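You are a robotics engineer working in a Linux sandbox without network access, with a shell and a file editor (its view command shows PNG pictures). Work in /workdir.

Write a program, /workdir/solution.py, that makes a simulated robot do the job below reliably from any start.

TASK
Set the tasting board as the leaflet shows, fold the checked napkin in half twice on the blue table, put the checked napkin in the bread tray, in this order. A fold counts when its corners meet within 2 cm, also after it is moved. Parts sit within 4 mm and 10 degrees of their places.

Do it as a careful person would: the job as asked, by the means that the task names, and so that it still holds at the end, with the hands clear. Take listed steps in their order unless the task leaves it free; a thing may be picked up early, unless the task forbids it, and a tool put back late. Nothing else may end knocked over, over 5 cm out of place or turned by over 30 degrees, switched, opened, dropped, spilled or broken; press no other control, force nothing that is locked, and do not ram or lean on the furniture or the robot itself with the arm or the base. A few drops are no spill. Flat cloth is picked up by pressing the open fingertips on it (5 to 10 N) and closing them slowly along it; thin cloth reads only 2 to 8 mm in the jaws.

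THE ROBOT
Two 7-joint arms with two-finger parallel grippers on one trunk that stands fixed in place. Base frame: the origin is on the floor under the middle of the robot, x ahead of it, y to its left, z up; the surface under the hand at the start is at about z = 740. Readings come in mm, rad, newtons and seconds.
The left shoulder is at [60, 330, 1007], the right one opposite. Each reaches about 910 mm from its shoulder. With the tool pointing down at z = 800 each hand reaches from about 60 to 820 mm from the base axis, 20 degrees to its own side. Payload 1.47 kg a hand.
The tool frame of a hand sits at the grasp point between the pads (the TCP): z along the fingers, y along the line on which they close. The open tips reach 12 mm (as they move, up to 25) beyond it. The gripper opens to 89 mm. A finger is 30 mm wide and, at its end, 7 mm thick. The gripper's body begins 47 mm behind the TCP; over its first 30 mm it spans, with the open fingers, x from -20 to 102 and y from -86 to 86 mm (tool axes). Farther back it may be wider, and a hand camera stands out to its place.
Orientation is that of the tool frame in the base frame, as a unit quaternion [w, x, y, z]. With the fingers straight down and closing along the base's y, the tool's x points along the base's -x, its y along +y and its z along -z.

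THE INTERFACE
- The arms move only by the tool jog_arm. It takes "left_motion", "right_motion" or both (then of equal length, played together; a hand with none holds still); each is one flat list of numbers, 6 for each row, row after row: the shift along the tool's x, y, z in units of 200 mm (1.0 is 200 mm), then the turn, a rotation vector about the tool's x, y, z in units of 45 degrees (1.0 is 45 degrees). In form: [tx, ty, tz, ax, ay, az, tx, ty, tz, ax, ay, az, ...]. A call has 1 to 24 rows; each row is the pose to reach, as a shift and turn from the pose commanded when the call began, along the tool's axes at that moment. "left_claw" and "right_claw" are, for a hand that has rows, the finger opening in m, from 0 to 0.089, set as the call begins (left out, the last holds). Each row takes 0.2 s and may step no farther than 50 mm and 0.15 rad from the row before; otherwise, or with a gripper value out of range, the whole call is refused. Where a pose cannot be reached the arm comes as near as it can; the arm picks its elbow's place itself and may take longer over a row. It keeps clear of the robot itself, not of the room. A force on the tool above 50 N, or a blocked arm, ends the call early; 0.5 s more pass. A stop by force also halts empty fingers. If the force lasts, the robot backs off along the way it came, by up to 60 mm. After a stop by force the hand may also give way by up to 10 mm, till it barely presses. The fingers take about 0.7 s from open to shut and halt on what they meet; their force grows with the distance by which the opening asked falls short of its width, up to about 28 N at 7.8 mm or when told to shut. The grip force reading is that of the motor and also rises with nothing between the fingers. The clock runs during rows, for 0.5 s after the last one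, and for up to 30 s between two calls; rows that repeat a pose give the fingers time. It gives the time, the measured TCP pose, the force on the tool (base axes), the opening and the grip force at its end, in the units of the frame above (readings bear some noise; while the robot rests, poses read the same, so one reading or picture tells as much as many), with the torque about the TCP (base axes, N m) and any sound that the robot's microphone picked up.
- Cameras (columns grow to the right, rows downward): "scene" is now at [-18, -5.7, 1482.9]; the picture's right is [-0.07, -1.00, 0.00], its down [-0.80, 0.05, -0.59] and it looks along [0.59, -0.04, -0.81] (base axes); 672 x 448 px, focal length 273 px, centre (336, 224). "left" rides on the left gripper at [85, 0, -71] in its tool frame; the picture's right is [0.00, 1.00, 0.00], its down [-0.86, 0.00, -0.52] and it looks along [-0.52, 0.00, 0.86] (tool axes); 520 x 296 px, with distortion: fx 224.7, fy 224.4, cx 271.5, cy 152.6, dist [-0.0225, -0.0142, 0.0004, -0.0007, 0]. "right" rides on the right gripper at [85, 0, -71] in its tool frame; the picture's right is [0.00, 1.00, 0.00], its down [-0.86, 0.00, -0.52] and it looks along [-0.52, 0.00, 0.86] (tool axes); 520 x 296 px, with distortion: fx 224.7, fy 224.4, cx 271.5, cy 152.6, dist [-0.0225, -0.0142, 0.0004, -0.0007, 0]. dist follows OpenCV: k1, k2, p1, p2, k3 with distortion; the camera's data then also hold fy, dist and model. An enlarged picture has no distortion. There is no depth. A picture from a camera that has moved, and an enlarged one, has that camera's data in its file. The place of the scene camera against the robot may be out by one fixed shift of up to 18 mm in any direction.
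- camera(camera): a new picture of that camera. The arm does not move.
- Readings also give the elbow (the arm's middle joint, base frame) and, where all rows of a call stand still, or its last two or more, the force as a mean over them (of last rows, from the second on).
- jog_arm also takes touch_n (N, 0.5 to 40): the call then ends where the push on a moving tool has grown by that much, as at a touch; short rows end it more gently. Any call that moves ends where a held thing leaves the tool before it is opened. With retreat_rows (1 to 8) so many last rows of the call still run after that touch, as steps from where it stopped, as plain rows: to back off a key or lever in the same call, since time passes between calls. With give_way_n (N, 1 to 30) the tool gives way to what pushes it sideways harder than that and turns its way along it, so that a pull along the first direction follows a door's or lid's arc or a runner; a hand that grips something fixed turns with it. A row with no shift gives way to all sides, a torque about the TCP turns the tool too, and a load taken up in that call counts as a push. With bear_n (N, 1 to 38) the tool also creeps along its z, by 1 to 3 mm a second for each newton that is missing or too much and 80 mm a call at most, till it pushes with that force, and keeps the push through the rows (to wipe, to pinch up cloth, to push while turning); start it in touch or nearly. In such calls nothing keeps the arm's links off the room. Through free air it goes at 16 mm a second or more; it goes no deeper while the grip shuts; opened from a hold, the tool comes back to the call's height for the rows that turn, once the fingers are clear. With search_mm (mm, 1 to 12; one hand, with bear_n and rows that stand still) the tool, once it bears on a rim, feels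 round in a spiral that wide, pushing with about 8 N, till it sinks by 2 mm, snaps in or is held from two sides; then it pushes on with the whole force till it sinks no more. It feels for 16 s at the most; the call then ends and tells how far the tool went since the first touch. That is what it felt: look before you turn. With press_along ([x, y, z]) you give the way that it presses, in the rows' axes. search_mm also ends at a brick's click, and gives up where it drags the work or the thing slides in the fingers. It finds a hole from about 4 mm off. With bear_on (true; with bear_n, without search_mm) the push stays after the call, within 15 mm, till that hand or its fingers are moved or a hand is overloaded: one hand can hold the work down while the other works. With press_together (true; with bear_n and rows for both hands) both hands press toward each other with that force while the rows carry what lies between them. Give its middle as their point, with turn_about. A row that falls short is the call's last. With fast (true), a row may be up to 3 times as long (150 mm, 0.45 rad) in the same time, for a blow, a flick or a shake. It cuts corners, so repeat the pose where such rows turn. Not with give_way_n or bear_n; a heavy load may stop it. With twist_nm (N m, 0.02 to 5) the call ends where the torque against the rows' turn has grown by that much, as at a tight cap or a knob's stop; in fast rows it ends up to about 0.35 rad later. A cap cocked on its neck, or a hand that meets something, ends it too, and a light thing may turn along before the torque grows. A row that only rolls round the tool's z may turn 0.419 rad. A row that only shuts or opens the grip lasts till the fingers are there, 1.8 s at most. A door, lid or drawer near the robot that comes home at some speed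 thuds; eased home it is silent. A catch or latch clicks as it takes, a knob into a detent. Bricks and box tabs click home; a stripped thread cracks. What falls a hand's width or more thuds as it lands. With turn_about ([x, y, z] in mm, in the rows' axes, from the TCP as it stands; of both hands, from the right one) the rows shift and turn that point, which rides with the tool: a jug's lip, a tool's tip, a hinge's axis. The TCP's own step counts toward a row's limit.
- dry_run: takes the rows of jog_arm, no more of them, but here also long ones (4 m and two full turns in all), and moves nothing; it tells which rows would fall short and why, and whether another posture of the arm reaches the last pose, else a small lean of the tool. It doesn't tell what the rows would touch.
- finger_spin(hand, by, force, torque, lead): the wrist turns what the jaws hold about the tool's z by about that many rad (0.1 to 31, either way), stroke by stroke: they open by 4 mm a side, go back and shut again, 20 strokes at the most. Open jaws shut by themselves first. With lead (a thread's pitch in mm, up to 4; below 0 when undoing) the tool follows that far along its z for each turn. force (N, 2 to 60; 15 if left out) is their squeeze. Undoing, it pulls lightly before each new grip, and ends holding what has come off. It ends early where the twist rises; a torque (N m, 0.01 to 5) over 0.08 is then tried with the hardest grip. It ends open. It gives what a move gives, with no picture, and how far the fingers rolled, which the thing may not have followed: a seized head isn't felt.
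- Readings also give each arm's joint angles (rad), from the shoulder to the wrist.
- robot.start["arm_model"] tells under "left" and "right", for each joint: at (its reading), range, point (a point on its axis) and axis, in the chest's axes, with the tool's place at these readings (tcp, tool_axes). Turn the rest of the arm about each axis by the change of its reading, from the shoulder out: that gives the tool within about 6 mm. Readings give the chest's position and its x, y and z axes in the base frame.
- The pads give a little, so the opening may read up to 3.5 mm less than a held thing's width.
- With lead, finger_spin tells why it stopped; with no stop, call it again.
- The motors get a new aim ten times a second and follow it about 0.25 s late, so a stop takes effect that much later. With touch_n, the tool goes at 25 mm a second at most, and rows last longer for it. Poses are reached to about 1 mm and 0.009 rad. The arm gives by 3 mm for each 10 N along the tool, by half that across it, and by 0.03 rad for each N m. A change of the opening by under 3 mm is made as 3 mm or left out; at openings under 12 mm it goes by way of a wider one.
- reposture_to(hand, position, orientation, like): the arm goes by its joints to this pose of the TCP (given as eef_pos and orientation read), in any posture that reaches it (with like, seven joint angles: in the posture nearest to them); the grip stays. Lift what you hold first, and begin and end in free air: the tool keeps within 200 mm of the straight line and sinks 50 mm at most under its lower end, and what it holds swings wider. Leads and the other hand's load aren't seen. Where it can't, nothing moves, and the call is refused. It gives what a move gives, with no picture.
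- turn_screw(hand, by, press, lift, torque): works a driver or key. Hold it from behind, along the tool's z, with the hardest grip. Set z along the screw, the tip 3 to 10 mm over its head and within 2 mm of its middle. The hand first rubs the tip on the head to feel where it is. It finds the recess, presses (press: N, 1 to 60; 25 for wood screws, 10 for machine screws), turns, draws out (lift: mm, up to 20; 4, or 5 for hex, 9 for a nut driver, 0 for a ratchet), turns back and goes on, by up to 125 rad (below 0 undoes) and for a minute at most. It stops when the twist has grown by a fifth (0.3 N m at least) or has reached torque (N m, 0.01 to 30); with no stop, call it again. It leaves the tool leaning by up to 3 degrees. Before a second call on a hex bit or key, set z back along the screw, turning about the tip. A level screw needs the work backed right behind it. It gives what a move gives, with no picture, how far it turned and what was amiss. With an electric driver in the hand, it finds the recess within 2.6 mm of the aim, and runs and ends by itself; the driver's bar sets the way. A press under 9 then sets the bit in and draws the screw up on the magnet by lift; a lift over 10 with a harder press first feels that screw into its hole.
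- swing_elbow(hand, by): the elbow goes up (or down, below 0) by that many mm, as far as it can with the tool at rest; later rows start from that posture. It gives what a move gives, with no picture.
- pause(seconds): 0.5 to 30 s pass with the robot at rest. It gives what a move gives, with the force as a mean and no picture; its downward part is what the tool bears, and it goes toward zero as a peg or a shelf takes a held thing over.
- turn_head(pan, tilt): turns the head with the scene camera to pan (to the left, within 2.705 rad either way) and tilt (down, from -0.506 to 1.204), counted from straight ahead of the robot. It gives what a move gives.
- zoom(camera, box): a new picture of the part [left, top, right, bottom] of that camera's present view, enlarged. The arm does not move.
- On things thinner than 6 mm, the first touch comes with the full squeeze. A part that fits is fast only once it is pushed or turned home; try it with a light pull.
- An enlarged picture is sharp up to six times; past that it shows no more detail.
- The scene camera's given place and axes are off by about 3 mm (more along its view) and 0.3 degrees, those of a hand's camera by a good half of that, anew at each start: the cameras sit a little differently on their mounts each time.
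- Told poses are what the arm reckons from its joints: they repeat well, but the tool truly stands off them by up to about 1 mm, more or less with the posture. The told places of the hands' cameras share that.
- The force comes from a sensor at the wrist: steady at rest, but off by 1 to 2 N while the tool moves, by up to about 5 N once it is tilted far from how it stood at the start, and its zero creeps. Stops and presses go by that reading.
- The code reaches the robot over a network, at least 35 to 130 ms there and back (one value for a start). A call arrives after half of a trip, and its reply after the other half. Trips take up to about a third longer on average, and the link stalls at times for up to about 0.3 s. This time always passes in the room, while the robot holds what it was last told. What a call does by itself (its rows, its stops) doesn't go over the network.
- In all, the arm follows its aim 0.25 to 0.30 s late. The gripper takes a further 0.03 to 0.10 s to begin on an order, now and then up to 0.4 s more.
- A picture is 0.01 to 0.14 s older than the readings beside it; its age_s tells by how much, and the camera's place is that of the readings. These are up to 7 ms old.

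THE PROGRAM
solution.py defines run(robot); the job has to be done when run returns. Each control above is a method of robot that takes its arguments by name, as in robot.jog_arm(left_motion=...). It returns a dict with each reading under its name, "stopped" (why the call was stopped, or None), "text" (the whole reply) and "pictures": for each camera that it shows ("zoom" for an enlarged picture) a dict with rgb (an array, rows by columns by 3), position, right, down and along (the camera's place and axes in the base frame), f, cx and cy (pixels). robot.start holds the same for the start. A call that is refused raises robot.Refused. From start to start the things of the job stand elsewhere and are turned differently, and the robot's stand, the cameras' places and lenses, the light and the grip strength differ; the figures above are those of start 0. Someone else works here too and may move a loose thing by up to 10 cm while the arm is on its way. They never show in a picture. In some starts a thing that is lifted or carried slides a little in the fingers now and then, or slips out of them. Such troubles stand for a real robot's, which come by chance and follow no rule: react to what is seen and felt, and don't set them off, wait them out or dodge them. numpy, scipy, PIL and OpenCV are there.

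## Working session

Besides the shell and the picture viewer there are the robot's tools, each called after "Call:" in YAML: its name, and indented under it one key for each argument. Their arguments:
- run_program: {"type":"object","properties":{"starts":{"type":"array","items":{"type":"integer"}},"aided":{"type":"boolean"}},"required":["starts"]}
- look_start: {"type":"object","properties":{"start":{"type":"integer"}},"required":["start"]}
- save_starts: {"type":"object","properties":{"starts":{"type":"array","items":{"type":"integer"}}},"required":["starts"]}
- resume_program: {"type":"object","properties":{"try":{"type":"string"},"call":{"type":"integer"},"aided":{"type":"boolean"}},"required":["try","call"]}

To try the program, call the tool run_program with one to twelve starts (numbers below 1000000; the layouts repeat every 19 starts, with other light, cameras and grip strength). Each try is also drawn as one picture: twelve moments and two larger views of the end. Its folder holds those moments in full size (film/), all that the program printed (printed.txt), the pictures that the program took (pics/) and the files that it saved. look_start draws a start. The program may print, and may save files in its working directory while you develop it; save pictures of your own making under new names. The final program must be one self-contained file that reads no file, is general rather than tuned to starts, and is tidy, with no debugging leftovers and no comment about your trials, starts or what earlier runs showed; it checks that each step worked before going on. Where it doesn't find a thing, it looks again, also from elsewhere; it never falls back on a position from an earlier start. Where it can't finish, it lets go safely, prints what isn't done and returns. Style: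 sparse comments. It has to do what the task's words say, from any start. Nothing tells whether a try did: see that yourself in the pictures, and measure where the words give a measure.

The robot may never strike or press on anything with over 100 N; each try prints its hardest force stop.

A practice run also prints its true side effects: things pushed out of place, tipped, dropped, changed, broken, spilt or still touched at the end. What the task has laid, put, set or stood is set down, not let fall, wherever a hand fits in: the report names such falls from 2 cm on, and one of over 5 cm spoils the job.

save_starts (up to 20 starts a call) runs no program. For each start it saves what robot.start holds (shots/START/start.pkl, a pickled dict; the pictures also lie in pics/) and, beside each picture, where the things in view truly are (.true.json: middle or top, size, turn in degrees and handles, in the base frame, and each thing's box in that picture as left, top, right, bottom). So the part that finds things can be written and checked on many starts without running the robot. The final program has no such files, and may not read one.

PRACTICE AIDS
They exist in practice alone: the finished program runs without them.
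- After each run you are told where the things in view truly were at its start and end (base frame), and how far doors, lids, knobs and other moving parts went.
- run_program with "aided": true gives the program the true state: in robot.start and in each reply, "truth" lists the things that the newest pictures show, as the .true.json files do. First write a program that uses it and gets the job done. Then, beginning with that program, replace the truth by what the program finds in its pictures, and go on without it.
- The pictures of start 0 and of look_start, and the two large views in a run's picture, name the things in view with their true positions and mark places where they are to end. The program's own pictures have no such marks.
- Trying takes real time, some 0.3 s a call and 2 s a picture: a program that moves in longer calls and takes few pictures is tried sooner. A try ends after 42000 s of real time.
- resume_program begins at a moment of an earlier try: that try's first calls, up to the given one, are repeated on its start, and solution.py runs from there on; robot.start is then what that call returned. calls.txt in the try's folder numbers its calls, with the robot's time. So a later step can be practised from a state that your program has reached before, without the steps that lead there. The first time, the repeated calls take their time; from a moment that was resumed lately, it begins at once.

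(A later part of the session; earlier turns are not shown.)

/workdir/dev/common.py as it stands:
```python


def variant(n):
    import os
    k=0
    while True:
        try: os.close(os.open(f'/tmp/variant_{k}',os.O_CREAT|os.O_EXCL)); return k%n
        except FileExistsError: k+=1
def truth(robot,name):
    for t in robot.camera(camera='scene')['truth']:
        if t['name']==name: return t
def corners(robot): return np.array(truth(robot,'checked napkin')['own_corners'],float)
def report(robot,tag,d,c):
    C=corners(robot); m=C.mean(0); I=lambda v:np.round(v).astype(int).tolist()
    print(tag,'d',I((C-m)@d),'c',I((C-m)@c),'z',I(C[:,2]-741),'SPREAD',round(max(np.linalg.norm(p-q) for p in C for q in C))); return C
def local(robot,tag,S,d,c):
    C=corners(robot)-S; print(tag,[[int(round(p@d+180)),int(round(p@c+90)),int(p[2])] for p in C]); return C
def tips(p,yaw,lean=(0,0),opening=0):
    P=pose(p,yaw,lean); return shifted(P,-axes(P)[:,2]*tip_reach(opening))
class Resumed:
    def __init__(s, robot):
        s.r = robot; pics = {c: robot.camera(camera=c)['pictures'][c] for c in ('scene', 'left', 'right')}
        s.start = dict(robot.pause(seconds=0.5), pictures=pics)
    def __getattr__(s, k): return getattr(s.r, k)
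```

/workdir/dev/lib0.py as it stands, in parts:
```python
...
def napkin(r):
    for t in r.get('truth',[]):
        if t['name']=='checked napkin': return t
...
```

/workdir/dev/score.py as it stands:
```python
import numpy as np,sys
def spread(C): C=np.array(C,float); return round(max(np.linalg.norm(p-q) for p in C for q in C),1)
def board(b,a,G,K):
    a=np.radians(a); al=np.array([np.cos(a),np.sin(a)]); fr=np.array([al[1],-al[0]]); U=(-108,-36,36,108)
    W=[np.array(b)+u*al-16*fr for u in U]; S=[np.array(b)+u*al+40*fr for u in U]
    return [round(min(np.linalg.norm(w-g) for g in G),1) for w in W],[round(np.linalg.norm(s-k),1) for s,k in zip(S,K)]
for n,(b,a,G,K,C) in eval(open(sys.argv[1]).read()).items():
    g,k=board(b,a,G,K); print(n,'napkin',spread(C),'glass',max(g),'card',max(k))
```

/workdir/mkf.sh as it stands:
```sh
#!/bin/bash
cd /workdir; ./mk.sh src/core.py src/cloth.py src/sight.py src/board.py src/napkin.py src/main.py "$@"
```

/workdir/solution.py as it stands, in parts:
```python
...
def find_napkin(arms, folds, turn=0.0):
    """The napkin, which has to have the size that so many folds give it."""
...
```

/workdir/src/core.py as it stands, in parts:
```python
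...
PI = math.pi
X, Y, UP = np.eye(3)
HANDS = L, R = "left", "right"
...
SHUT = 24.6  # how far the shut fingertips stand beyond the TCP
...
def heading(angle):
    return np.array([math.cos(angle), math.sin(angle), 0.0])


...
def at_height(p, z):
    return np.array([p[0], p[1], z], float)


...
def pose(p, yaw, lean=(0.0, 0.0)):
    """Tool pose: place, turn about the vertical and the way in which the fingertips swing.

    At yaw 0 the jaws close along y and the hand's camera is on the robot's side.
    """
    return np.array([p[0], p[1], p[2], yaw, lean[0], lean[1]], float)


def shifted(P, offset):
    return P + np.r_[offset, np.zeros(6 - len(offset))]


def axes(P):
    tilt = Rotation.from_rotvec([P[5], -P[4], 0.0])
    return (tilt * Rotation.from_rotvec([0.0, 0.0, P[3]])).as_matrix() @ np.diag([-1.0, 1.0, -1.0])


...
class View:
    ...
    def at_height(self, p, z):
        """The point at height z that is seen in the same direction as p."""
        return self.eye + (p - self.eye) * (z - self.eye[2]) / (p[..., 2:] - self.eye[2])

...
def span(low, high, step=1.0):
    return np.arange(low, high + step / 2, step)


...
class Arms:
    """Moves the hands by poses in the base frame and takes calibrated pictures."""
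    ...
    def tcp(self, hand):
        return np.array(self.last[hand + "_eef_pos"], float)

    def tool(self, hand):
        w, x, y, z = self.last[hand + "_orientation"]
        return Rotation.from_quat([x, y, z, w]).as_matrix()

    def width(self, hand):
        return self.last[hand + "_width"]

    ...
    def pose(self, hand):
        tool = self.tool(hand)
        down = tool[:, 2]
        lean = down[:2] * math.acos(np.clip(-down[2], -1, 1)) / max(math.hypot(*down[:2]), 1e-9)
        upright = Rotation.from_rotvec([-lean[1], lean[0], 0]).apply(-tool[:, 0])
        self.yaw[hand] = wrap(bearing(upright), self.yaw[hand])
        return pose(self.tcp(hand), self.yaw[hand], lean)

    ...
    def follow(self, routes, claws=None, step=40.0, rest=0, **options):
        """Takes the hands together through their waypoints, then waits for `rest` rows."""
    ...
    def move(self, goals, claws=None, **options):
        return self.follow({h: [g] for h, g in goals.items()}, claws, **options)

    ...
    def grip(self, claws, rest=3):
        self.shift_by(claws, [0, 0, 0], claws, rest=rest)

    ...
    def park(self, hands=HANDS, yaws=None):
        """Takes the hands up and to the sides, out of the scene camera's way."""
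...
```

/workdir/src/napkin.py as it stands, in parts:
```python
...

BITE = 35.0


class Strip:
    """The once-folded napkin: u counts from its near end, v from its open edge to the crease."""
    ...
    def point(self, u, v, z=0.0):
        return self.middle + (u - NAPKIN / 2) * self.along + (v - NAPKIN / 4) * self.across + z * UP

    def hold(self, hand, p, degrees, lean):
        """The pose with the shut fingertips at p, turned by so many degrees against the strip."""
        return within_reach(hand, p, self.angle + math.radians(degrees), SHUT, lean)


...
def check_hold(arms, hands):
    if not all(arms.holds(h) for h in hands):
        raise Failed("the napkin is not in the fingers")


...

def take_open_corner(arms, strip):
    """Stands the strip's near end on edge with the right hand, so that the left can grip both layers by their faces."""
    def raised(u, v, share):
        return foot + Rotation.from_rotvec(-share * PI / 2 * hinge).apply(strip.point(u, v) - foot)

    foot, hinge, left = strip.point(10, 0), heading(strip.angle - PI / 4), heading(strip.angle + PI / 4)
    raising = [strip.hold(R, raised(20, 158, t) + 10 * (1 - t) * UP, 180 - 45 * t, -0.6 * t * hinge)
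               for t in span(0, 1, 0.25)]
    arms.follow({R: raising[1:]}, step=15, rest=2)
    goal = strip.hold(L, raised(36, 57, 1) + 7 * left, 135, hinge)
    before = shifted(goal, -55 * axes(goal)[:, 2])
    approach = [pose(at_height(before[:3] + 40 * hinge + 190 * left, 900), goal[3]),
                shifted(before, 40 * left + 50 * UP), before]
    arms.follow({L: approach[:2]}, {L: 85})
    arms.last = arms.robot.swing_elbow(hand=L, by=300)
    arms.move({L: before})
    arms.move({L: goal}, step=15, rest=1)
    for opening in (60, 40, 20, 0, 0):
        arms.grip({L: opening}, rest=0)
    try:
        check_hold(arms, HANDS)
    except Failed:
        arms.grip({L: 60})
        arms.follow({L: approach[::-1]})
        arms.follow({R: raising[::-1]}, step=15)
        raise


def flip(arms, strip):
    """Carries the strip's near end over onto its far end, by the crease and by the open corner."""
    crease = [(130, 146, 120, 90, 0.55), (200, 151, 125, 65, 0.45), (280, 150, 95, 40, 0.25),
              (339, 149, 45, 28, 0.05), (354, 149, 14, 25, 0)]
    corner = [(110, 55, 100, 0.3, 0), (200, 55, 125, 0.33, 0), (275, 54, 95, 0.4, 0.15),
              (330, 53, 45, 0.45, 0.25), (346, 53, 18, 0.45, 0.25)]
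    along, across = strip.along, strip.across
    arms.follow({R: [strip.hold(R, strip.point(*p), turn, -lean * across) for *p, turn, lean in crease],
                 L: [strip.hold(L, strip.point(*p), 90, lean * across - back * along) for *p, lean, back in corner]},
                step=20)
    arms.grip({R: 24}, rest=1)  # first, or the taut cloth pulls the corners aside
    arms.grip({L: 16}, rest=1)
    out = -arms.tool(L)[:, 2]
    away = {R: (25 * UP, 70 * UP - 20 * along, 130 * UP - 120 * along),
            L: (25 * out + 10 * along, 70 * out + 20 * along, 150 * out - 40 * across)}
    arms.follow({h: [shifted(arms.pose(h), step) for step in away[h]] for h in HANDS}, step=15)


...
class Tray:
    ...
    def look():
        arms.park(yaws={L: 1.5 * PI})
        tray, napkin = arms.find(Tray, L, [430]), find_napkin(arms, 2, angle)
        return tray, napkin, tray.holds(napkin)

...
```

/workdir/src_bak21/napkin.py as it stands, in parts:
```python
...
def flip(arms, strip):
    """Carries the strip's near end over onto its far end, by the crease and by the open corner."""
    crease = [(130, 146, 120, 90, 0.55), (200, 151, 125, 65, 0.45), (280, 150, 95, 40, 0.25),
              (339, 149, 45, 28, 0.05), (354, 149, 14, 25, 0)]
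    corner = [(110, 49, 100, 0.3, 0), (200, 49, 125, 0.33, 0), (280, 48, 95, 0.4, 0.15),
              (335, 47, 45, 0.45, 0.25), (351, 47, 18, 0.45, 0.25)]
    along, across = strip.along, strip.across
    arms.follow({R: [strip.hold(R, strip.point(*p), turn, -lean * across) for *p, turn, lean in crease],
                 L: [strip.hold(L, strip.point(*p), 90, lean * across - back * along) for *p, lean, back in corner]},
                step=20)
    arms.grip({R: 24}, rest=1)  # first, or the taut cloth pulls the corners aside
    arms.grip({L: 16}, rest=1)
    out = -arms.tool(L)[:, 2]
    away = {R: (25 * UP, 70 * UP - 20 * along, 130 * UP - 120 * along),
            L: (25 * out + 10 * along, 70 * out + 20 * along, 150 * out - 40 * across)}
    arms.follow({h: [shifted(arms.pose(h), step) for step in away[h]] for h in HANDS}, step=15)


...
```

```bash
cd /workdir && python - <<'E'
p='src/napkin.py'; s=open(p).read()
old=s[s.index("def take_open_corner"):s.index("    arms.grip({R: 24}, rest=1)  # first")]
new='''def take_open_corner(arms, strip):
    """Stands the strip's near end on edge with the right hand, so that the left can grip both layers by their faces.

    If it catches only one, it reaches deeper. Returns by how much.
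    """
    def raised(u, v, share):
        return foot + Rotation.from_rotvec(-share * PI / 2 * hinge).apply(strip.point(u, v) - foot)

    foot, hinge, left = strip.point(10, 0), heading(strip.angle - PI / 4), heading(strip.angle + PI / 4)
    raising = [strip.hold(R, raised(20, 158, t) + 10 * (1 - t) * UP, 180 - 45 * t, -0.6 * t * hinge)
               for t in span(0, 1, 0.25)]
    arms.follow({R: raising[1:]}, step=15, rest=2)
    goals = {deeper: strip.hold(L, raised(33 + deeper, 52 + deeper, 1) + 7 * left, 135, hinge) for deeper in (0, 4)}
    before = shifted(goals[0], -55 * axes(goals[0])[:, 2])
    approach = [pose(at_height(before[:3] + 40 * hinge + 190 * left, 900), before[3]),
                shifted(before, 40 * left + 50 * UP), before]
    arms.follow({L: approach[:2]}, {L: 85})
    arms.last = arms.robot.swing_elbow(hand=L, by=300)
    arms.move({L: before})
    for deeper, goal in goals.items():
        arms.grip({L: 85})
        arms.move({L: goal}, step=15, rest=1)
        for opening in (60, 40, 20, 0, 0):
            arms.grip({L: opening}, rest=0)
        if arms.width(L) > ONE_LAYER:
            break
    try:
        check_hold(arms, HANDS)
    except Failed:
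        arms.grip({L: 60})
        arms.follow({L: approach[::-1]})
        arms.follow({R: raising[::-1]}, step=15)
        raise
    return deeper


def flip(arms, strip, deeper):
    """Carries the strip's near end over onto its far end, by the crease and by the open corner."""
    crease = [(130, 146, 120, 90, 0.55), (200, 151, 125, 65, 0.45), (280, 150, 95, 40, 0.25),
              (339, 149, 45, 28, 0.05), (354, 149, 14, 25, 0)]
    corner = [(110, 49, 100, 0.3, 0), (200, 49, 125, 0.33, 0), (278, 48, 95, 0.4, 0.15),
              (335, 47, 45, 0.45, 0.25), (351, 47, 18, 0.45, 0.25)]
    corner = [(u - 2 * deeper, v + deeper, *rest) for u, v, *rest in corner]
    along, across = strip.along, strip.across
    arms.follow({R: [strip.hold(R, strip.point(*p), turn, -lean * across) for *p, turn, lean in crease],
                 L: [strip.hold(L, strip.point(*p), 90, lean * across - back * along) for *p, lean, back in corner]},
                step=20)
'''
s=s.replace(old,new)
s=s.replace("BITE = 35.0\n","BITE, ONE_LAYER = 35.0, 1.8\n")
s=s.replace("    take_open_corner(arms, strip)\n    flip(arms, strip)\n","    flip(arms, strip, take_open_corner(arms, strip))\n")
open(p,'w').write(s)
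E
cat > dev/m_hand4.py <<'E'

def offs(robot,s,tag):
    C=corners(robot)[[1,2,0,3]]; I=lambda v:np.round(v).astype(int).tolist(); D=(C[:3]-C[3])@np.c_[s.along,s.across,UP]
    print(tag,str(I(D.T)).replace(' ',''),'C1-C2',I(D[0]-D[1]),'=',round(max(np.linalg.norm(p-q) for p in C for q in C)),end=' ')
def run(robot):
    robot=Resumed(robot); arms=Arms(robot); arms.asked[R]=0; arms.yaw[R]=1.25*PI
    s=Strip(np.zeros(3)); tip=arms.tcp(R)+SHUT*arms.tool(R)[:,2]
    strip=Strip(at_height(5*np.round((tip-s.point(20,158))/5),741)); print(strip.middle)
    d=take_open_corner(arms,strip); print('deeper',d,arms.width(L)); arms.look(L); flip(arms,strip,d); arms.park(); offs(robot,strip,'FOLD'); find_napkin(arms,2,strip.angle)
E
./mkf.sh dev/common.py dev/m_hand4.py; sed -i 's/raised(33 + deeper, 52/raised(30.5 + deeper, 52/; s/(278, 48, 95/(280, 48, 95/; s/(335, 47, 45/(338, 47, 45/; s/(351, 47, 18/(354, 47, 18/' solution.py; grep -n "30.5 + \|354, 47" solution.py; sed -n '/    def grip/,/^    def [a-z]*(/p;/    def holds/,+4p' src/core.py
```

```text
1589:    goals = {deeper: strip.hold(L, raised(30.5 + deeper, 52 + deeper, 1) + 7 * left, 135, hinge) for deeper in (0, 4)}
1618:              (338, 47, 45, 0.45, 0.25), (354, 47, 18, 0.45, 0.25)]
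    def holds(self, hand):
        return self.width(hand) > self.asked[hand] + (3 if self.asked[hand] else 1)

    def force(self, hand):
        return np.array(self.last[hand + "_wrist_force"], float)
    def grip(self, claws, rest=3):
        self.shift_by(claws, [0, 0, 0], claws, rest=rest)

    def touch_down(self, goals):
        """Lowers the hands, one after the other, till the fingertips touch."""
        self.move({h: shifted(P, 11 * UP) for h, P in goals.items()})
        for h, P in goals.items():
            if not self.move({h: shifted(P, -10 * UP)}, touch_n=2.5):
                raise Failed("no surface under the fingertips")

    def park(self, hands=HANDS, yaws=None):
```

Call:
resume_program:
  try: "204_start283"
  call: 337
  aided: true

```text
start 283: the program ran to its end; ended at 506 s after 34 calls; force stops 0; side effects: none; picture: runs/223_start283/film.png
truly, at the start (base frame, mm): beer tasting board middle [696.0, -337.0, 751.0], turned 71.0 degrees; tasting glass middle [493.0, -179.0, 784.0], turned -18.0 degrees; wheat beer card middle [420.0, -358.0, 770.0], turned -90.0 degrees; tasting glass middle [534.0, -323.0, 784.0], turned -154.0 degrees; pale beer card middle [420.0, -225.0, 770.0], turned -90.0 degrees; tasting glass middle [474.0, -523.0, 784.0], turned 129.0 degrees; amber beer card middle [420.0, -424.0, 770.0], turned -90.0 degrees; tasting glass middle [352.0, -210.0, 784.0], turned -144.0 degrees; hoppy beer card middle [420.0, -292.0, 770.0], turned -90.0 degrees; checked napkin middle [563.0, 62.0, 740.0], its own corners [[379.0, 250.0, 741.0], [378.0, -112.0, 741.0], [738.0, -120.0, 741.0], [739.0, 243.0, 741.0]], 100% lying open; blue table top [695.0, 20.0, 740.0], turned -90.0 degrees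; bread tray top [591.0, 406.0, 745.0], turned -87.0 degrees
truly, at the end (base frame, mm): beer tasting board middle [696.0, -337.0, 751.0], turned 71.0 degrees; tasting glass middle [716.0, -229.0, 793.0], turned -18.0 degrees; wheat beer card middle [700.0, -453.0, 774.0], turned 71.0 degrees; tasting glass middle [669.0, -365.0, 793.0], turned -154.0 degrees; pale beer card middle [724.0, -384.0, 774.0], turned 71.0 degrees; tasting glass middle [645.0, -434.0, 793.0], turned 129.0 degrees; amber beer card middle [748.0, -317.0, 774.0], turned 71.0 degrees; tasting glass middle [692.0, -297.0, 793.0], turned -144.0 degrees; hoppy beer card middle [769.0, -249.0, 774.0], turned 71.0 degrees; checked napkin middle [607.0, 78.0, 744.0], its own corners [[603.0, 203.0, 742.0], [603.0, 200.0, 743.0], [598.0, 203.0, 748.0], [598.0, 191.0, 741.0]], 27% lying open; blue table top [695.0, 20.0, 740.0], turned -90.0 degrees; bread tray top [591.0, 406.0, 745.0], turned -87.0 degrees; bread tray middle [591.0, 406.0, 755.0], turned -87.0 degrees
[535.  -0. 741.]
deeper 4 1.9
FOLD [[10,8,12],[-3,-8,-5],[2,7,1]] C1-C2 [1, 6, -5] = 14
```

```bash
cd /workdir && ./mkf.sh && cp solution.py final_candidate11.py && rm -rf src_bak27 && cp -r src src_bak27 && awk 'length>120' solution.py | head; python -m pyflakes solution.py 2>/dev/null | head; python -c "import ast;ast.parse(open('solution.py').read())"; wc -l solution.py
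```

```text
1773 solution.py
```

Call:
run_program:
  starts: [311,312,313,314,315,316,317,318,319,320,321,322]

```text
start 311: the program ran to its end; ended at 840 s after 617 calls; force stops 0; side effects: none; picture: runs/224_start311/film.png
truly, at the start (base frame, mm): beer tasting board middle [686.0, -250.0, 751.0], turned -87.0 degrees; tasting glass middle [541.0, -137.0, 784.0], turned 119.0 degrees; wheat beer card middle [370.0, -308.0, 770.0], turned -90.0 degrees; tasting glass middle [467.0, -220.0, 784.0], turned 8.0 degrees; pale beer card middle [370.0, -175.0, 770.0], turned -90.0 degrees; tasting glass middle [556.0, -398.0, 784.0], turned 128.0 degrees; amber beer card middle [370.0, -374.0, 770.0], turned -90.0 degrees; tasting glass middle [412.0, -475.0, 784.0], turned 50.0 degrees; hoppy beer card middle [370.0, -242.0, 770.0], turned -90.0 degrees; checked napkin middle [555.0, 101.0, 740.0], its own corners [[361.0, 279.0, 741.0], [380.0, -83.0, 741.0], [740.0, -71.0, 741.0], [720.0, 292.0, 741.0]], 100% lying open; blue table top [645.0, 70.0, 740.0], turned -90.0 degrees; bread tray top [496.0, 450.0, 745.0], turned -105.0 degrees; bread tray middle [496.0, 450.0, 755.0], turned -105.0 degrees
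truly, at the end (base frame, mm): beer tasting board middle [686.0, -250.0, 751.0], turned -87.0 degrees; tasting glass middle [697.0, -141.0, 793.0], turned 118.0 degrees; wheat beer card middle [638.0, -143.0, 774.0], turned -87.0 degrees; tasting glass middle [700.0, -212.0, 793.0], turned 8.0 degrees; pale beer card middle [642.0, -215.0, 774.0], turned -87.0 degrees; tasting glass middle [708.0, -355.0, 793.0], turned 129.0 degrees; amber beer card middle [646.0, -287.0, 774.0], turned -87.0 degrees; tasting glass middle [705.0, -284.0, 793.0], turned 49.0 degrees; hoppy beer card middle [650.0, -359.0, 774.0], turned -87.0 degrees; checked napkin middle [491.0, 464.0, 748.0], its own corners [[508.0, 339.0, 747.0], [512.0, 344.0, 748.0], [518.0, 348.0, 751.0], [512.0, 346.0, 746.0]], 27% lying open; blue table top [645.0, 70.0, 740.0], turned -90.0 degrees; bread tray top [496.0, 450.0, 745.0], turned -105.0 degrees; bread tray middle [496.0, 450.0, 755.0], turned -105.0 degrees
an arm was stopped: stopped in row 19 (right hand): the held thing left the tool; the commanded pose is now the measured one; trying again
an arm was stopped: stopped in row 3 (right hand): the held thing left the tool; the commanded pose is now the measured one; trying again
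an arm was stopped: stopped in row 11 (right hand): the held thing left the tool; the commanded pose is now the measured one; trying again

start 312: the program ran to its end; ended at 540 s after 379 calls; force stops 0; side effects: none; picture: runs/224_start312/film.png
truly, at the start (base frame, mm): beer tasting board middle [628.0, -309.0, 751.0], turned -86.0 degrees; tasting glass middle [380.0, -339.0, 784.0], turned -169.0 degrees; wheat beer card middle [320.0, -358.0, 770.0], turned -90.0 degrees; tasting glass middle [457.0, -457.0, 784.0], turned -77.0 degrees; pale beer card middle [320.0, -226.0, 770.0], turned -90.0 degrees; tasting glass middle [507.0, -342.0, 784.0], turned -175.0 degrees; amber beer card middle [320.0, -424.0, 770.0], turned -90.0 degrees; tasting glass middle [262.0, -256.0, 784.0], turned 85.0 degrees; hoppy beer card middle [320.0, -292.0, 770.0], turned -90.0 degrees; checked napkin middle [497.0, 40.0, 740.0], its own corners [[319.0, 234.0, 741.0], [306.0, -128.0, 741.0], [666.0, -148.0, 741.0], [679.0, 215.0, 741.0]], 100% lying open; blue table top [595.0, 20.0, 740.0], turned -90.0 degrees; bread tray top [574.0, 402.0, 745.0], turned -87.0 degrees
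truly, at the end (base frame, mm): beer tasting board middle [628.0, -309.0, 751.0], turned -86.0 degrees; tasting glass middle [641.0, -270.0, 793.0], turned -168.0 degrees; wheat beer card middle [578.0, -204.0, 774.0], turned -86.0 degrees; tasting glass middle [652.0, -415.0, 793.0], turned -76.0 degrees; pale beer card middle [583.0, -276.0, 774.0], turned -86.0 degrees; tasting glass middle [646.0, -342.0, 793.0], turned -174.0 degrees; amber beer card middle [588.0, -348.0, 774.0], turned -86.0 degrees; tasting glass middle [635.0, -199.0, 793.0], turned 36.0 degrees; hoppy beer card middle [594.0, -419.0, 774.0], turned -86.0 degrees; checked napkin middle [574.0, 412.0, 748.0], its own corners [[640.0, 304.0, 747.0], [636.0, 309.0, 748.0], [644.0, 316.0, 754.0], [644.0, 313.0, 746.0]], 26% lying open; blue table top [595.0, 20.0, 740.0], turned -90.0 degrees; bread tray top [574.0, 402.0, 745.0], turned -87.0 degrees; domed lid middle [480.0, 885.0, 748.0], turned -90.0 degrees; bread tray middle [574.0, 402.0, 755.0], turned -87.0 degrees

start 313: the program ran to its end; ended at 558 s after 388 calls; force stops 0; side effects: none; picture: runs/224_start313/film.png
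truly, at the start (base frame, mm): beer tasting board middle [585.0, -340.0, 751.0], turned 85.0 degrees; tasting glass middle [462.0, -175.0, 784.0], turned 168.0 degrees; wheat beer card middle [270.0, -308.0, 770.0], turned -90.0 degrees; tasting glass middle [337.0, -490.0, 784.0], turned -4.0 degrees; pale beer card middle [270.0, -176.0, 770.0], turned -90.0 degrees; tasting glass middle [335.0, -360.0, 784.0], turned 42.0 degrees; amber beer card middle [270.0, -374.0, 770.0], turned -90.0 degrees; tasting glass middle [440.0, -444.0, 784.0], turned 89.0 degrees; hoppy beer card middle [270.0, -242.0, 770.0], turned -90.0 degrees; checked napkin middle [441.0, 81.0, 740.0], its own corners [[286.0, 294.0, 741.0], [233.0, -65.0, 741.0], [588.0, -124.0, 741.0], [641.0, 235.0, 741.0]], 100% lying open; blue table top [545.0, 70.0, 740.0], turned -90.0 degrees; bread tray top [476.0, 452.0, 745.0], turned -82.0 degrees; leaflet middle [770.0, -222.0, 873.0], turned -89.0 degrees
truly, at the end (base frame, mm): beer tasting board middle [586.0, -340.0, 751.0], turned 85.0 degrees; tasting glass middle [580.0, -231.0, 793.0], turned 168.0 degrees; wheat beer card middle [617.0, -451.0, 774.0], turned 85.0 degrees; tasting glass middle [573.0, -302.0, 793.0], turned -1.0 degrees; pale beer card middle [624.0, -379.0, 774.0], turned 85.0 degrees; tasting glass middle [566.0, -374.0, 793.0], turned 42.0 degrees; amber beer card middle [631.0, -308.0, 774.0], turned 85.0 degrees; tasting glass middle [560.0, -445.0, 793.0], turned 89.0 degrees; hoppy beer card middle [638.0, -237.0, 774.0], turned 85.0 degrees; checked napkin middle [476.0, 459.0, 748.0], its own corners [[547.0, 354.0, 747.0], [546.0, 358.0, 748.0], [549.0, 365.0, 753.0], [549.0, 365.0, 746.0]], 26%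 lying open; blue table top [545.0, 70.0, 740.0], turned -90.0 degrees; bread tray top [476.0, 452.0, 745.0], turned -82.0 degrees; bread tray middle [476.0, 452.0, 755.0], turned -82.0 degrees

start 314: the program ran to its end; ended at 522 s after 379 calls; force stops 0; side effects: none; picture: runs/224_start314/film.png
truly, at the start (base frame, mm): beer tasting board middle [666.0, -297.0, 751.0], turned -101.0 degrees; tasting glass middle [515.0, -176.0, 784.0], turned 23.0 degrees; wheat beer card middle [370.0, -308.0, 770.0], turned -90.0 degrees; tasting glass middle [321.0, -152.0, 784.0], turned -11.0 degrees; pale beer card middle [370.0, -175.0, 770.0], turned -90.0 degrees; tasting glass middle [496.0, -290.0, 784.0], turned -99.0 degrees; amber beer card middle [370.0, -374.0, 770.0], turned -90.0 degrees; tasting glass middle [429.0, -403.0, 784.0], turned 141.0 degrees; hoppy beer card middle [370.0, -242.0, 770.0], turned -90.0 degrees; checked napkin middle [547.0, 102.0, 740.0], its own corners [[366.0, 293.0, 741.0], [360.0, -70.0, 741.0], [719.0, -83.0, 741.0], [725.0, 281.0, 741.0]], 100% lying open; blue table top [645.0, 70.0, 740.0], turned -90.0 degrees; bread tray top [477.0, 481.0, 745.0], turned -110.0 degrees
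truly, at the end (base frame, mm): beer tasting board middle [666.0, -297.0, 751.0], turned -101.0 degrees; tasting glass middle [702.0, -194.0, 793.0], turned 23.0 degrees; wheat beer card middle [645.0, -183.0, 774.0], turned -100.0 degrees; tasting glass middle [689.0, -264.0, 793.0], turned -56.0 degrees; pale beer card middle [631.0, -255.0, 774.0], turned -101.0 degrees; tasting glass middle [676.0, -336.0, 793.0], turned -98.0 degrees; amber beer card middle [618.0, -326.0, 774.0], turned -101.0 degrees; tasting glass middle [662.0, -405.0, 793.0], turned 141.0 degrees; hoppy beer card middle [605.0, -395.0, 774.0], turned -101.0 degrees; checked napkin middle [484.0, 483.0, 748.0], its own corners [[512.0, 359.0, 747.0], [516.0, 363.0, 748.0], [527.0, 372.0, 751.0], [519.0, 370.0, 746.0]], 27% lying open; blue table top [645.0, 70.0, 740.0], turned -90.0 degrees; bread tray top [477.0, 481.0, 745.0], turned -110.0 degrees; bread tray middle [477.0, 481.0, 755.0], turned -110.0 degrees

start 315: the program ran to its end; ended at 550 s after 395 calls; force stops 0; side effects: none; picture: runs/224_start315/film.png
truly, at the start (base frame, mm): beer tasting board middle [638.0, -420.0, 751.0], turned -88.0 degrees; tasting glass middle [423.0, -342.0, 784.0], turned 39.0 degrees; wheat beer card middle [320.0, -458.0, 770.0], turned -90.0 degrees; tasting glass middle [270.0, -293.0, 784.0], turned 65.0 degrees; pale beer card middle [320.0, -326.0, 770.0], turned -90.0 degrees; tasting glass middle [250.0, -419.0, 784.0], turned -108.0 degrees; amber beer card middle [320.0, -524.0, 770.0], turned -90.0 degrees; tasting glass middle [407.0, -505.0, 784.0], turned 98.0 degrees; hoppy beer card middle [320.0, -392.0, 770.0], turned -90.0 degrees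; checked napkin middle [496.0, -57.0, 740.0], its own corners [[314.0, 133.0, 741.0], [309.0, -230.0, 741.0], [669.0, -241.0, 741.0], [673.0, 122.0, 741.0]], 100% lying open; blue table top [595.0, -80.0, 740.0], turned -90.0 degrees; bread tray top [525.0, 330.0, 745.0], turned -78.0 degrees; bread tray middle [525.0, 330.0, 755.0], turned -78.0 degrees
truly, at the end (base frame, mm): beer tasting board middle [638.0, -420.0, 751.0], turned -88.0 degrees; tasting glass middle [649.0, -311.0, 793.0], turned 39.0 degrees; wheat beer card middle [592.0, -313.0, 774.0], turned -88.0 degrees; tasting glass middle [653.0, -383.0, 793.0], turned 25.0 degrees; pale beer card middle [595.0, -385.0, 774.0], turned -88.0 degrees; tasting glass middle [656.0, -454.0, 793.0], turned -109.0 degrees; amber beer card middle [598.0, -457.0, 774.0], turned -88.0 degrees; tasting glass middle [657.0, -528.0, 793.0], turned 97.0 degrees; hoppy beer card middle [601.0, -529.0, 774.0], turned -88.0 degrees; checked napkin middle [526.0, 334.0, 748.0], its own corners [[621.0, 250.0, 746.0], [617.0, 250.0, 747.0], [623.0, 265.0, 753.0], [618.0, 263.0, 746.0]], 26% lying open; blue table top [595.0, -80.0, 740.0], turned -90.0 degrees; bread tray top [525.0, 330.0, 745.0], turned -78.0 degrees; bread tray middle [525.0, 330.0, 755.0], turned -78.0 degrees

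start 316: the program ran to its end; ended at 577 s after 398 calls; force stops 0; side effects: none; picture: runs/224_start316/film.png
truly, at the start (base frame, mm): beer tasting board middle [602.0, -334.0, 751.0], turned 88.0 degrees; tasting glass middle [427.0, -155.0, 784.0], turned 2.0 degrees; wheat beer card middle [320.0, -308.0, 770.0], turned -90.0 degrees; tasting glass middle [471.0, -327.0, 784.0], turned 115.0 degrees; pale beer card middle [320.0, -176.0, 770.0], turned -90.0 degrees; tasting glass middle [422.0, -235.0, 784.0], turned -71.0 degrees; amber beer card middle [320.0, -374.0, 770.0], turned -90.0 degrees; tasting glass middle [437.0, -491.0, 784.0], turned 147.0 degrees; hoppy beer card middle [320.0, -242.0, 770.0], turned -90.0 degrees; checked napkin middle [449.0, 94.0, 740.0], its own corners [[266.0, 283.0, 741.0], [263.0, -79.0, 741.0], [623.0, -89.0, 741.0], [626.0, 274.0, 741.0]], 100% lying open; blue table top [595.0, 70.0, 740.0], turned -90.0 degrees; bread tray top [488.0, 428.0, 745.0], turned -92.0 degrees
truly, at the end (base frame, mm): beer tasting board middle [602.0, -334.0, 751.0], turned 88.0 degrees; tasting glass middle [587.0, -297.0, 793.0], turned 2.0 degrees; wheat beer card middle [639.0, -444.0, 774.0], turned 88.0 degrees; tasting glass middle [584.0, -369.0, 793.0], turned 116.0 degrees; pale beer card middle [643.0, -371.0, 774.0], turned 88.0 degrees; tasting glass middle [589.0, -225.0, 793.0], turned -70.0 degrees; amber beer card middle [646.0, -299.0, 774.0], turned 88.0 degrees; tasting glass middle [581.0, -440.0, 793.0], turned 147.0 degrees; hoppy beer card middle [648.0, -229.0, 774.0], turned 88.0 degrees; checked napkin middle [484.0, 435.0, 749.0], its own corners [[530.0, 314.0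, 747.0], [524.0, 322.0, 748.0], [528.0, 326.0, 753.0], [532.0, 326.0, 746.0]], 26% lying open; blue table top [595.0, 70.0, 740.0], turned -90.0 degrees; bread tray top [488.0, 428.0, 745.0], turned -92.0 degrees; bread tray middle [488.0, 428.0, 755.0], turned -92.0 degrees
the glass is not where it was; trying again

start 317: the program ran to its end; ended at 663 s after 455 calls; force stops 0; side effects: none; picture: runs/224_start317/film.png
truly, at the start (base frame, mm): beer tasting board middle [720.0, -357.0, 751.0], turned 90.0 degrees; tasting glass middle [601.0, -241.0, 784.0], turned 94.0 degrees; wheat beer card middle [420.0, -308.0, 770.0], turned -90.0 degrees; tasting glass middle [556.0, -419.0, 784.0], turned 150.0 degrees; pale beer card middle [420.0, -175.0, 770.0], turned -90.0 degrees; tasting glass middle [369.0, -139.0, 784.0], turned 109.0 degrees; amber beer card middle [420.0, -374.0, 770.0], turned -90.0 degrees; tasting glass middle [541.0, -335.0, 784.0], turned 166.0 degrees; hoppy beer card middle [420.0, -242.0, 770.0], turned -90.0 degrees; checked napkin middle [585.0, 50.0, 740.0], its own corners [[402.0, 240.0, 741.0], [399.0, -123.0, 741.0], [759.0, -133.0, 741.0], [762.0, 230.0, 741.0]], 100% lying open; blue table top [695.0, 70.0, 740.0], turned -90.0 degrees; bread tray top [612.0, 435.0, 745.0], turned -103.0 degrees; bread tray middle [612.0, 435.0, 755.0], turned -103.0 degrees
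truly, at the end (base frame, mm): beer tasting board middle [721.0, -357.0, 751.0], turned 90.0 degrees; tasting glass middle [704.0, -248.0, 793.0], turned 94.0 degrees; wheat beer card middle [761.0, -464.0, 774.0], turned 91.0 degrees; tasting glass middle [706.0, -392.0, 793.0], turned 151.0 degrees; pale beer card middle [761.0, -392.0, 774.0], turned 90.0 degrees; tasting glass middle [704.0, -464.0, 793.0], turned 78.0 degrees; amber beer card middle [763.0, -320.0, 774.0], turned 90.0 degrees; tasting glass middle [705.0, -320.0, 793.0], turned 166.0 degrees; hoppy beer card middle [763.0, -249.0, 774.0], turned 90.0 degrees; checked napkin middle [623.0, 448.0, 748.0], its own corners [[648.0, 326.0, 747.0], [654.0, 329.0, 748.0], [659.0, 333.0, 750.0], [653.0, 333.0, 746.0]], 26% lying open; blue table top [695.0, 70.0, 740.0], turned -90.0 degrees; bread tray top [612.0, 435.0, 745.0], turned -103.0 degrees; bread tray middle [612.0, 435.0, 755.0], turned -103.0 degrees

start 318: the program ran to its end; ended at 511 s after 375 calls; force stops 0; side effects: none; picture: runs/224_start318/film.png
truly, at the start (base frame, mm): beer tasting board middle [657.0, -221.0, 751.0], turned -80.0 degrees; tasting glass middle [494.0, -111.0, 784.0], turned 54.0 degrees; wheat beer card middle [370.0, -258.0, 770.0], turned -90.0 degrees; tasting glass middle [312.0, -174.0, 784.0], turned -94.0 degrees; pale beer card middle [370.0, -125.0, 770.0], turned -90.0 degrees; tasting glass middle [333.0, -453.0, 784.0], turned 179.0 degrees; amber beer card middle [370.0, -324.0, 770.0], turned -90.0 degrees; tasting glass middle [489.0, -415.0, 784.0], turned -59.0 degrees; hoppy beer card middle [370.0, -192.0, 770.0], turned -90.0 degrees; checked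 napkin middle [507.0, 146.0, 740.0], its own corners [[312.0, 323.0, 741.0], [333.0, -39.0, 741.0], [693.0, -25.0, 741.0], [671.0, 338.0, 741.0]], 100% lying open; blue table top [645.0, 120.0, 740.0], turned -90.0 degrees; bread tray top [541.0, 522.0, 745.0], turned -97.0 degrees
truly, at the end (base frame, mm): beer tasting board middle [657.0, -221.0, 751.0], turned -80.0 degrees; tasting glass middle [653.0, -112.0, 793.0], turned 53.0 degrees; wheat beer card middle [597.0, -123.0, 774.0], turned -80.0 degrees; tasting glass middle [667.0, -182.0, 793.0], turned -144.0 degrees; pale beer card middle [610.0, -193.0, 774.0], turned -80.0 degrees; tasting glass middle [679.0, -253.0, 793.0], turned 179.0 degrees; amber beer card middle [622.0, -264.0, 774.0], turned -80.0 degrees; tasting glass middle [693.0, -324.0, 793.0], turned -59.0 degrees; hoppy beer card middle [636.0, -334.0, 774.0], turned -80.0 degrees; checked napkin middle [538.0, 533.0, 749.0], its own corners [[586.0, 416.0, 747.0], [586.0, 423.0, 748.0], [589.0, 424.0, 754.0], [590.0, 424.0, 746.0]], 26% lying open; blue table top [645.0, 120.0, 740.0], turned -90.0 degrees; bread tray top [541.0, 522.0, 745.0], turned -97.0 degrees; bread tray middle [541.0, 522.0, 755.0], turned -97.0 degrees

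start 319: the program ran to its end; ended at 623 s after 446 calls; force stops 0; side effects: none; picture: runs/224_start319/film.png
truly, at the start (base frame, mm): beer tasting board middle [661.0, -245.0, 751.0], turned -96.0 degrees; tasting glass middle [476.0, -230.0, 784.0], turned 130.0 degrees; wheat beer card middle [370.0, -308.0, 770.0], turned -90.0 degrees; tasting glass middle [460.0, -464.0, 784.0], turned -94.0 degrees; pale beer card middle [370.0, -175.0, 770.0], turned -90.0 degrees; tasting glass middle [503.0, -381.0, 784.0], turned -138.0 degrees; amber beer card middle [370.0, -374.0, 770.0], turned -90.0 degrees; tasting glass middle [366.0, -462.0, 784.0], turned 103.0 degrees; hoppy beer card middle [370.0, -242.0, 770.0], turned -90.0 degrees; checked napkin middle [537.0, 73.0, 741.0], its own corners [[364.0, 270.0, 741.0], [344.0, -92.0, 741.0], [698.0, -112.0, 770.0], [723.0, 243.0, 741.0]], 100% lying open; blue table top [645.0, 70.0, 740.0], turned -90.0 degrees; bread tray top [574.0, 426.0, 745.0], turned -84.0 degrees
truly, at the end (base frame, mm): beer tasting board middle [661.0, -245.0, 751.0], turned -96.0 degrees; tasting glass middle [681.0, -210.0, 793.0], turned 129.0 degrees; wheat beer card middle [630.0, -133.0, 774.0], turned -96.0 degrees; tasting glass middle [675.0, -281.0, 793.0], turned -94.0 degrees; pale beer card middle [623.0, -204.0, 774.0], turned -96.0 degrees; tasting glass middle [668.0, -354.0, 793.0], turned -138.0 degrees; amber beer card middle [616.0, -276.0, 774.0], turned -96.0 degrees; tasting glass middle [688.0, -139.0, 793.0], turned 99.0 degrees; hoppy beer card middle [609.0, -347.0, 774.0], turned -96.0 degrees; checked napkin middle [571.0, 429.0, 748.0], its own corners [[637.0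, 323.0, 747.0], [637.0, 329.0, 748.0], [640.0, 333.0, 754.0], [641.0, 330.0, 746.0]], 26% lying open; blue table top [645.0, 70.0, 740.0], turned -90.0 degrees; bread tray top [574.0, 426.0, 745.0], turned -84.0 degrees; bread tray middle [574.0, 426.0, 755.0], turned -84.0 degrees
the glass is not where it was; trying again

start 320: the program ran to its end; ended at 515 s after 390 calls; force stops 0; side effects: none; picture: runs/224_start320/film.png
truly, at the start (base frame, mm): beer tasting board middle [588.0, -335.0, 751.0], turned -88.0 degrees; tasting glass middle [470.0, -224.0, 784.0], turned -151.0 degrees; wheat beer card middle [370.0, -358.0, 770.0], turned -90.0 degrees; tasting glass middle [288.0, -329.0, 784.0], turned 54.0 degrees; pale beer card middle [370.0, -225.0, 770.0], turned -90.0 degrees; tasting glass middle [470.0, -486.0, 784.0], turned 116.0 degrees; amber beer card middle [370.0, -424.0, 770.0], turned -90.0 degrees; tasting glass middle [383.0, -516.0, 784.0], turned 156.0 degrees; hoppy beer card middle [370.0, -292.0, 770.0], turned -90.0 degrees; checked napkin middle [517.0, 52.0, 740.0], its own corners [[343.0, 249.0, 741.0], [323.0, -113.0, 741.0], [682.0, -139.0, 741.0], [702.0, 224.0, 741.0]], 100% lying open; blue table top [645.0, 20.0, 740.0], turned -90.0 degrees; bread tray top [602.0, 439.0, 745.0], turned -107.0 degrees
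truly, at the end (base frame, mm): beer tasting board middle [588.0, -335.0, 751.0], turned -88.0 degrees; tasting glass middle [601.0, -226.0, 793.0], turned -151.0 degrees; wheat beer card middle [543.0, -228.0, 774.0], turned -88.0 degrees; tasting glass middle [603.0, -298.0, 793.0], turned 54.0 degrees; pale beer card middle [547.0, -302.0, 774.0], turned -88.0 degrees; tasting glass middle [608.0, -442.0, 793.0], turned 116.0 degrees; amber beer card middle [548.0, -373.0, 774.0], turned -88.0 degrees; tasting glass middle [606.0, -371.0, 793.0], turned 156.0 degrees; hoppy beer card middle [550.0, -445.0, 774.0], turned -88.0 degrees; checked napkin middle [605.0, 448.0, 748.0], its own corners [[626.0, 322.0, 747.0], [626.0, 328.0, 748.0], [631.0, 332.0, 753.0], [630.0, 331.0, 746.0]], 27% lying open; blue table top [645.0, 20.0, 740.0], turned -90.0 degrees; bread tray top [602.0, 439.0, 745.0], turned -107.0 degrees; bread tray middle [602.0, 439.0, 755.0], turned -107.0 degrees; domed lid middle [530.0, 885.0, 748.0], turned -90.0 degrees

start 321: the program ran to its end; ended at 770 s after 516 calls; force stops 0; side effects: none; picture: runs/224_start321/film.png
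truly, at the start (base frame, mm): beer tasting board middle [696.0, -337.0, 751.0], turned 71.0 degrees; tasting glass middle [493.0, -179.0, 784.0], turned -18.0 degrees; wheat beer card middle [420.0, -358.0, 770.0], turned -90.0 degrees; tasting glass middle [534.0, -323.0, 784.0], turned -154.0 degrees; pale beer card middle [420.0, -225.0, 770.0], turned -90.0 degrees; tasting glass middle [474.0, -523.0, 784.0], turned 129.0 degrees; amber beer card middle [420.0, -424.0, 770.0], turned -90.0 degrees; tasting glass middle [352.0, -210.0, 784.0], turned -144.0 degrees; hoppy beer card middle [420.0, -292.0, 770.0], turned -90.0 degrees; checked napkin middle [563.0, 62.0, 740.0], its own corners [[379.0, 250.0, 741.0], [378.0, -112.0, 741.0], [738.0, -120.0, 741.0], [739.0, 243.0, 741.0]], 100% lying open; blue table top [695.0, 20.0, 740.0], turned -90.0 degrees; bread tray top [591.0, 406.0, 745.0], turned -87.0 degrees
truly, at the end (base frame, mm): beer tasting board middle [695.0, -337.0, 751.0], turned 71.0 degrees; tasting glass middle [713.0, -230.0, 793.0], turned -13.0 degrees; wheat beer card middle [700.0, -452.0, 774.0], turned 71.0 degrees; tasting glass middle [668.0, -365.0, 793.0], turned -153.0 degrees; pale beer card middle [723.0, -384.0, 774.0], turned 71.0 degrees; tasting glass middle [644.0, -434.0, 793.0], turned 130.0 degrees; amber beer card middle [747.0, -316.0, 774.0], turned -109.0 degrees; tasting glass middle [692.0, -296.0, 793.0], turned -144.0 degrees; hoppy beer card middle [768.0, -248.0, 774.0], turned 72.0 degrees; checked napkin middle [593.0, 408.0, 748.0], its own corners [[668.0, 306.0, 747.0], [667.0, 307.0, 748.0], [674.0, 320.0, 753.0], [667.0, 318.0, 746.0]], 26% lying open; blue table top [695.0, 20.0, 740.0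], turned -90.0 degrees; bread tray top [591.0, 406.0, 745.0], turned -87.0 degrees; bread tray middle [591.0, 406.0, 755.0], turned -87.0 degrees
an arm was stopped: stopped in row 21 (right hand): the held thing left the tool; the commanded pose is now the measured one; trying again

start 322: the program ran to its end; ended at 499 s after 374 calls; force stops 0; side effects: none; picture: runs/224_start322/film.png
truly, at the start (base frame, mm): beer tasting board middle [626.0, -311.0, 751.0], turned -85.0 degrees; tasting glass middle [494.0, -225.0, 784.0], turned 0.0 degrees; wheat beer card middle [370.0, -358.0, 770.0], turned -90.0 degrees; tasting glass middle [292.0, -270.0, 784.0], turned 32.0 degrees; pale beer card middle [370.0, -225.0, 770.0], turned -90.0 degrees; tasting glass middle [502.0, -345.0, 784.0], turned 157.0 degrees; amber beer card middle [370.0, -424.0, 770.0], turned -90.0 degrees; tasting glass middle [429.0, -526.0, 784.0], turned 22.0 degrees; hoppy beer card middle [370.0, -292.0, 770.0], turned -90.0 degrees; checked napkin middle [563.0, 48.0, 741.0], its own corners [[376.0, 233.0, 741.0], [381.0, -130.0, 741.0], [733.0, -127.0, 760.0], [735.0, 232.0, 741.0]], 100% lying open; blue table top [645.0, 20.0, 740.0], turned -90.0 degrees; bread tray top [642.0, 448.0, 745.0], turned -93.0 degrees; leaflet middle [841.0, -298.0, 873.0], turned -84.0 degrees
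truly, at the end (base frame, mm): beer tasting board middle [626.0, -311.0, 751.0], turned -85.0 degrees; tasting glass middle [632.0, -202.0, 793.0], turned -4.0 degrees; wheat beer card middle [574.0, -207.0, 774.0], turned -85.0 degrees; tasting glass middle [638.0, -272.0, 793.0], turned 20.0 degrees; pale beer card middle [581.0, -278.0, 774.0], turned -85.0 degrees; tasting glass middle [646.0, -345.0, 793.0], turned 157.0 degrees; amber beer card middle [587.0, -350.0, 774.0], turned -85.0 degrees; tasting glass middle [652.0, -416.0, 793.0], turned 20.0 degrees; hoppy beer card middle [594.0, -421.0, 774.0], turned -85.0 degrees; checked napkin middle [642.0, 455.0, 749.0], its own corners [[696.0, 340.0, 747.0], [695.0, 348.0, 748.0], [697.0, 348.0, 750.0], [698.0, 350.0, 746.0]], 26% lying open; blue table top [645.0, 20.0, 740.0], turned -90.0 degrees; bread tray top [642.0, 448.0, 745.0], turned -93.0 degrees; domed lid middle [530.0, 885.0, 748.0], turned -90.0 degrees
```

```bash
cd /workdir && cat > /tmp/r224.txt <<'E'
{311:((686,-250),-87,[(697,-141),(700,-212),(708,-355),(705,-284)],[(638,-143),(642,-215),(646,-287),(650,-359)],[[508,339,747],[512,344,748],[518,348,751],[512,346,746]]),
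312:((628,-309),-86,[(641,-270),(652,-415),(646,-342),(635,-199)],[(578,-204),(583,-276),(588,-348),(594,-419)],[[640,304,747],[636,309,748],[644,316,754],[644,313,746]]),
313:((586,-340),85,[(580,-231),(573,-302),(566,-374),(560,-445)],[(617,-451),(624,-379),(631,-308),(638,-237)],[[547,354,747],[546,358,748],[549,365,753],[549,365,746]]),
314:((666,-297),-101,[(702,-194),(689,-264),(676,-336),(662,-405)],[(645,-183),(631,-255),(618,-326),(605,-395)],[[512,359,747],[516,363,748],[527,372,751],[519,370,746]]),
315:((638,-420),-88,[(649,-311),(653,-383),(656,-454),(657,-528)],[(592,-313),(595,-385),(598,-457),(601,-529)],[[621,250,746],[617,250,747],[623,265,753],[618,263,746]]),
316:((602,-334),88,[(587,-297),(584,-369),(589,-225),(581,-440)],[(639,-444),(643,-371),(646,-299),(648,-229)],[[530,314,747],[524,322,748],[528,326,753],[532,326,746]]),
317:((721,-357),90,[(704,-248),(706,-392),(704,-464),(705,-320)],[(761,-464),(761,-392),(763,-320),(763,-249)],[[648,326,747],[654,329,748],[659,333,750],[653,333,746]]),
318:((657,-221),-80,[(653,-112),(667,-182),(679,-253),(693,-324)],[(597,-123),(610,-193),(622,-264),(636,-334)],[[586,416,747],[586,423,748],[589,424,754],[590,424,746]]),
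319:((661,-245),-96,[(681,-210),(675,-281),(668,-354),(688,-139)],[(630,-133),(623,-204),(616,-276),(609,-347)],[[637,323,747],[637,329,748],[640,333,754],[641,330,746]]),
320:((588,-335),-88,[(601,-226),(603,-298),(608,-442),(606,-371)],[(543,-228),(547,-302),(548,-373),(550,-445)],[[626,322,747],[626,328,748],[631,332,753],[630,331,746]]),
321:((695,-337),71,[(713,-230),(668,-365),(644,-434),(692,-296)],[(700,-452),(723,-384),(747,-316),(768,-248)],[[668,306,747],[667,307,748],[674,320,753],[667,318,746]]),
322:((626,-311),-85,[(632,-202),(638,-272),(646,-345),(652,-416)],[(574,-207),(581,-278),(587,-350),(594,-421)],[[696,340,747],[695,348,748],[697,348,750],[698,350,746]])}
E
python dev/score.py /tmp/r224.txt
```

```text
311 napkin 14.0 glass 2.0 card 2.7
312 napkin 14.5 glass 2.0 card 2.6
313 napkin 12.7 glass 1.4 card 3.0
314 napkin 20.2 glass 1.4 card 2.8
315 napkin 17.2 glass 1.6 card 2.3
316 napkin 13.6 glass 1.9 card 2.8
317 napkin 13.4 glass 1.4 card 2.2
318 napkin 11.0 glass 1.6 card 2.3
319 napkin 12.6 glass 2.4 card 2.5
320 napkin 12.7 glass 1.0 card 1.9
321 napkin 16.4 glass 2.1 card 2.5
322 napkin 10.2 glass 1.9 card 2.7
```

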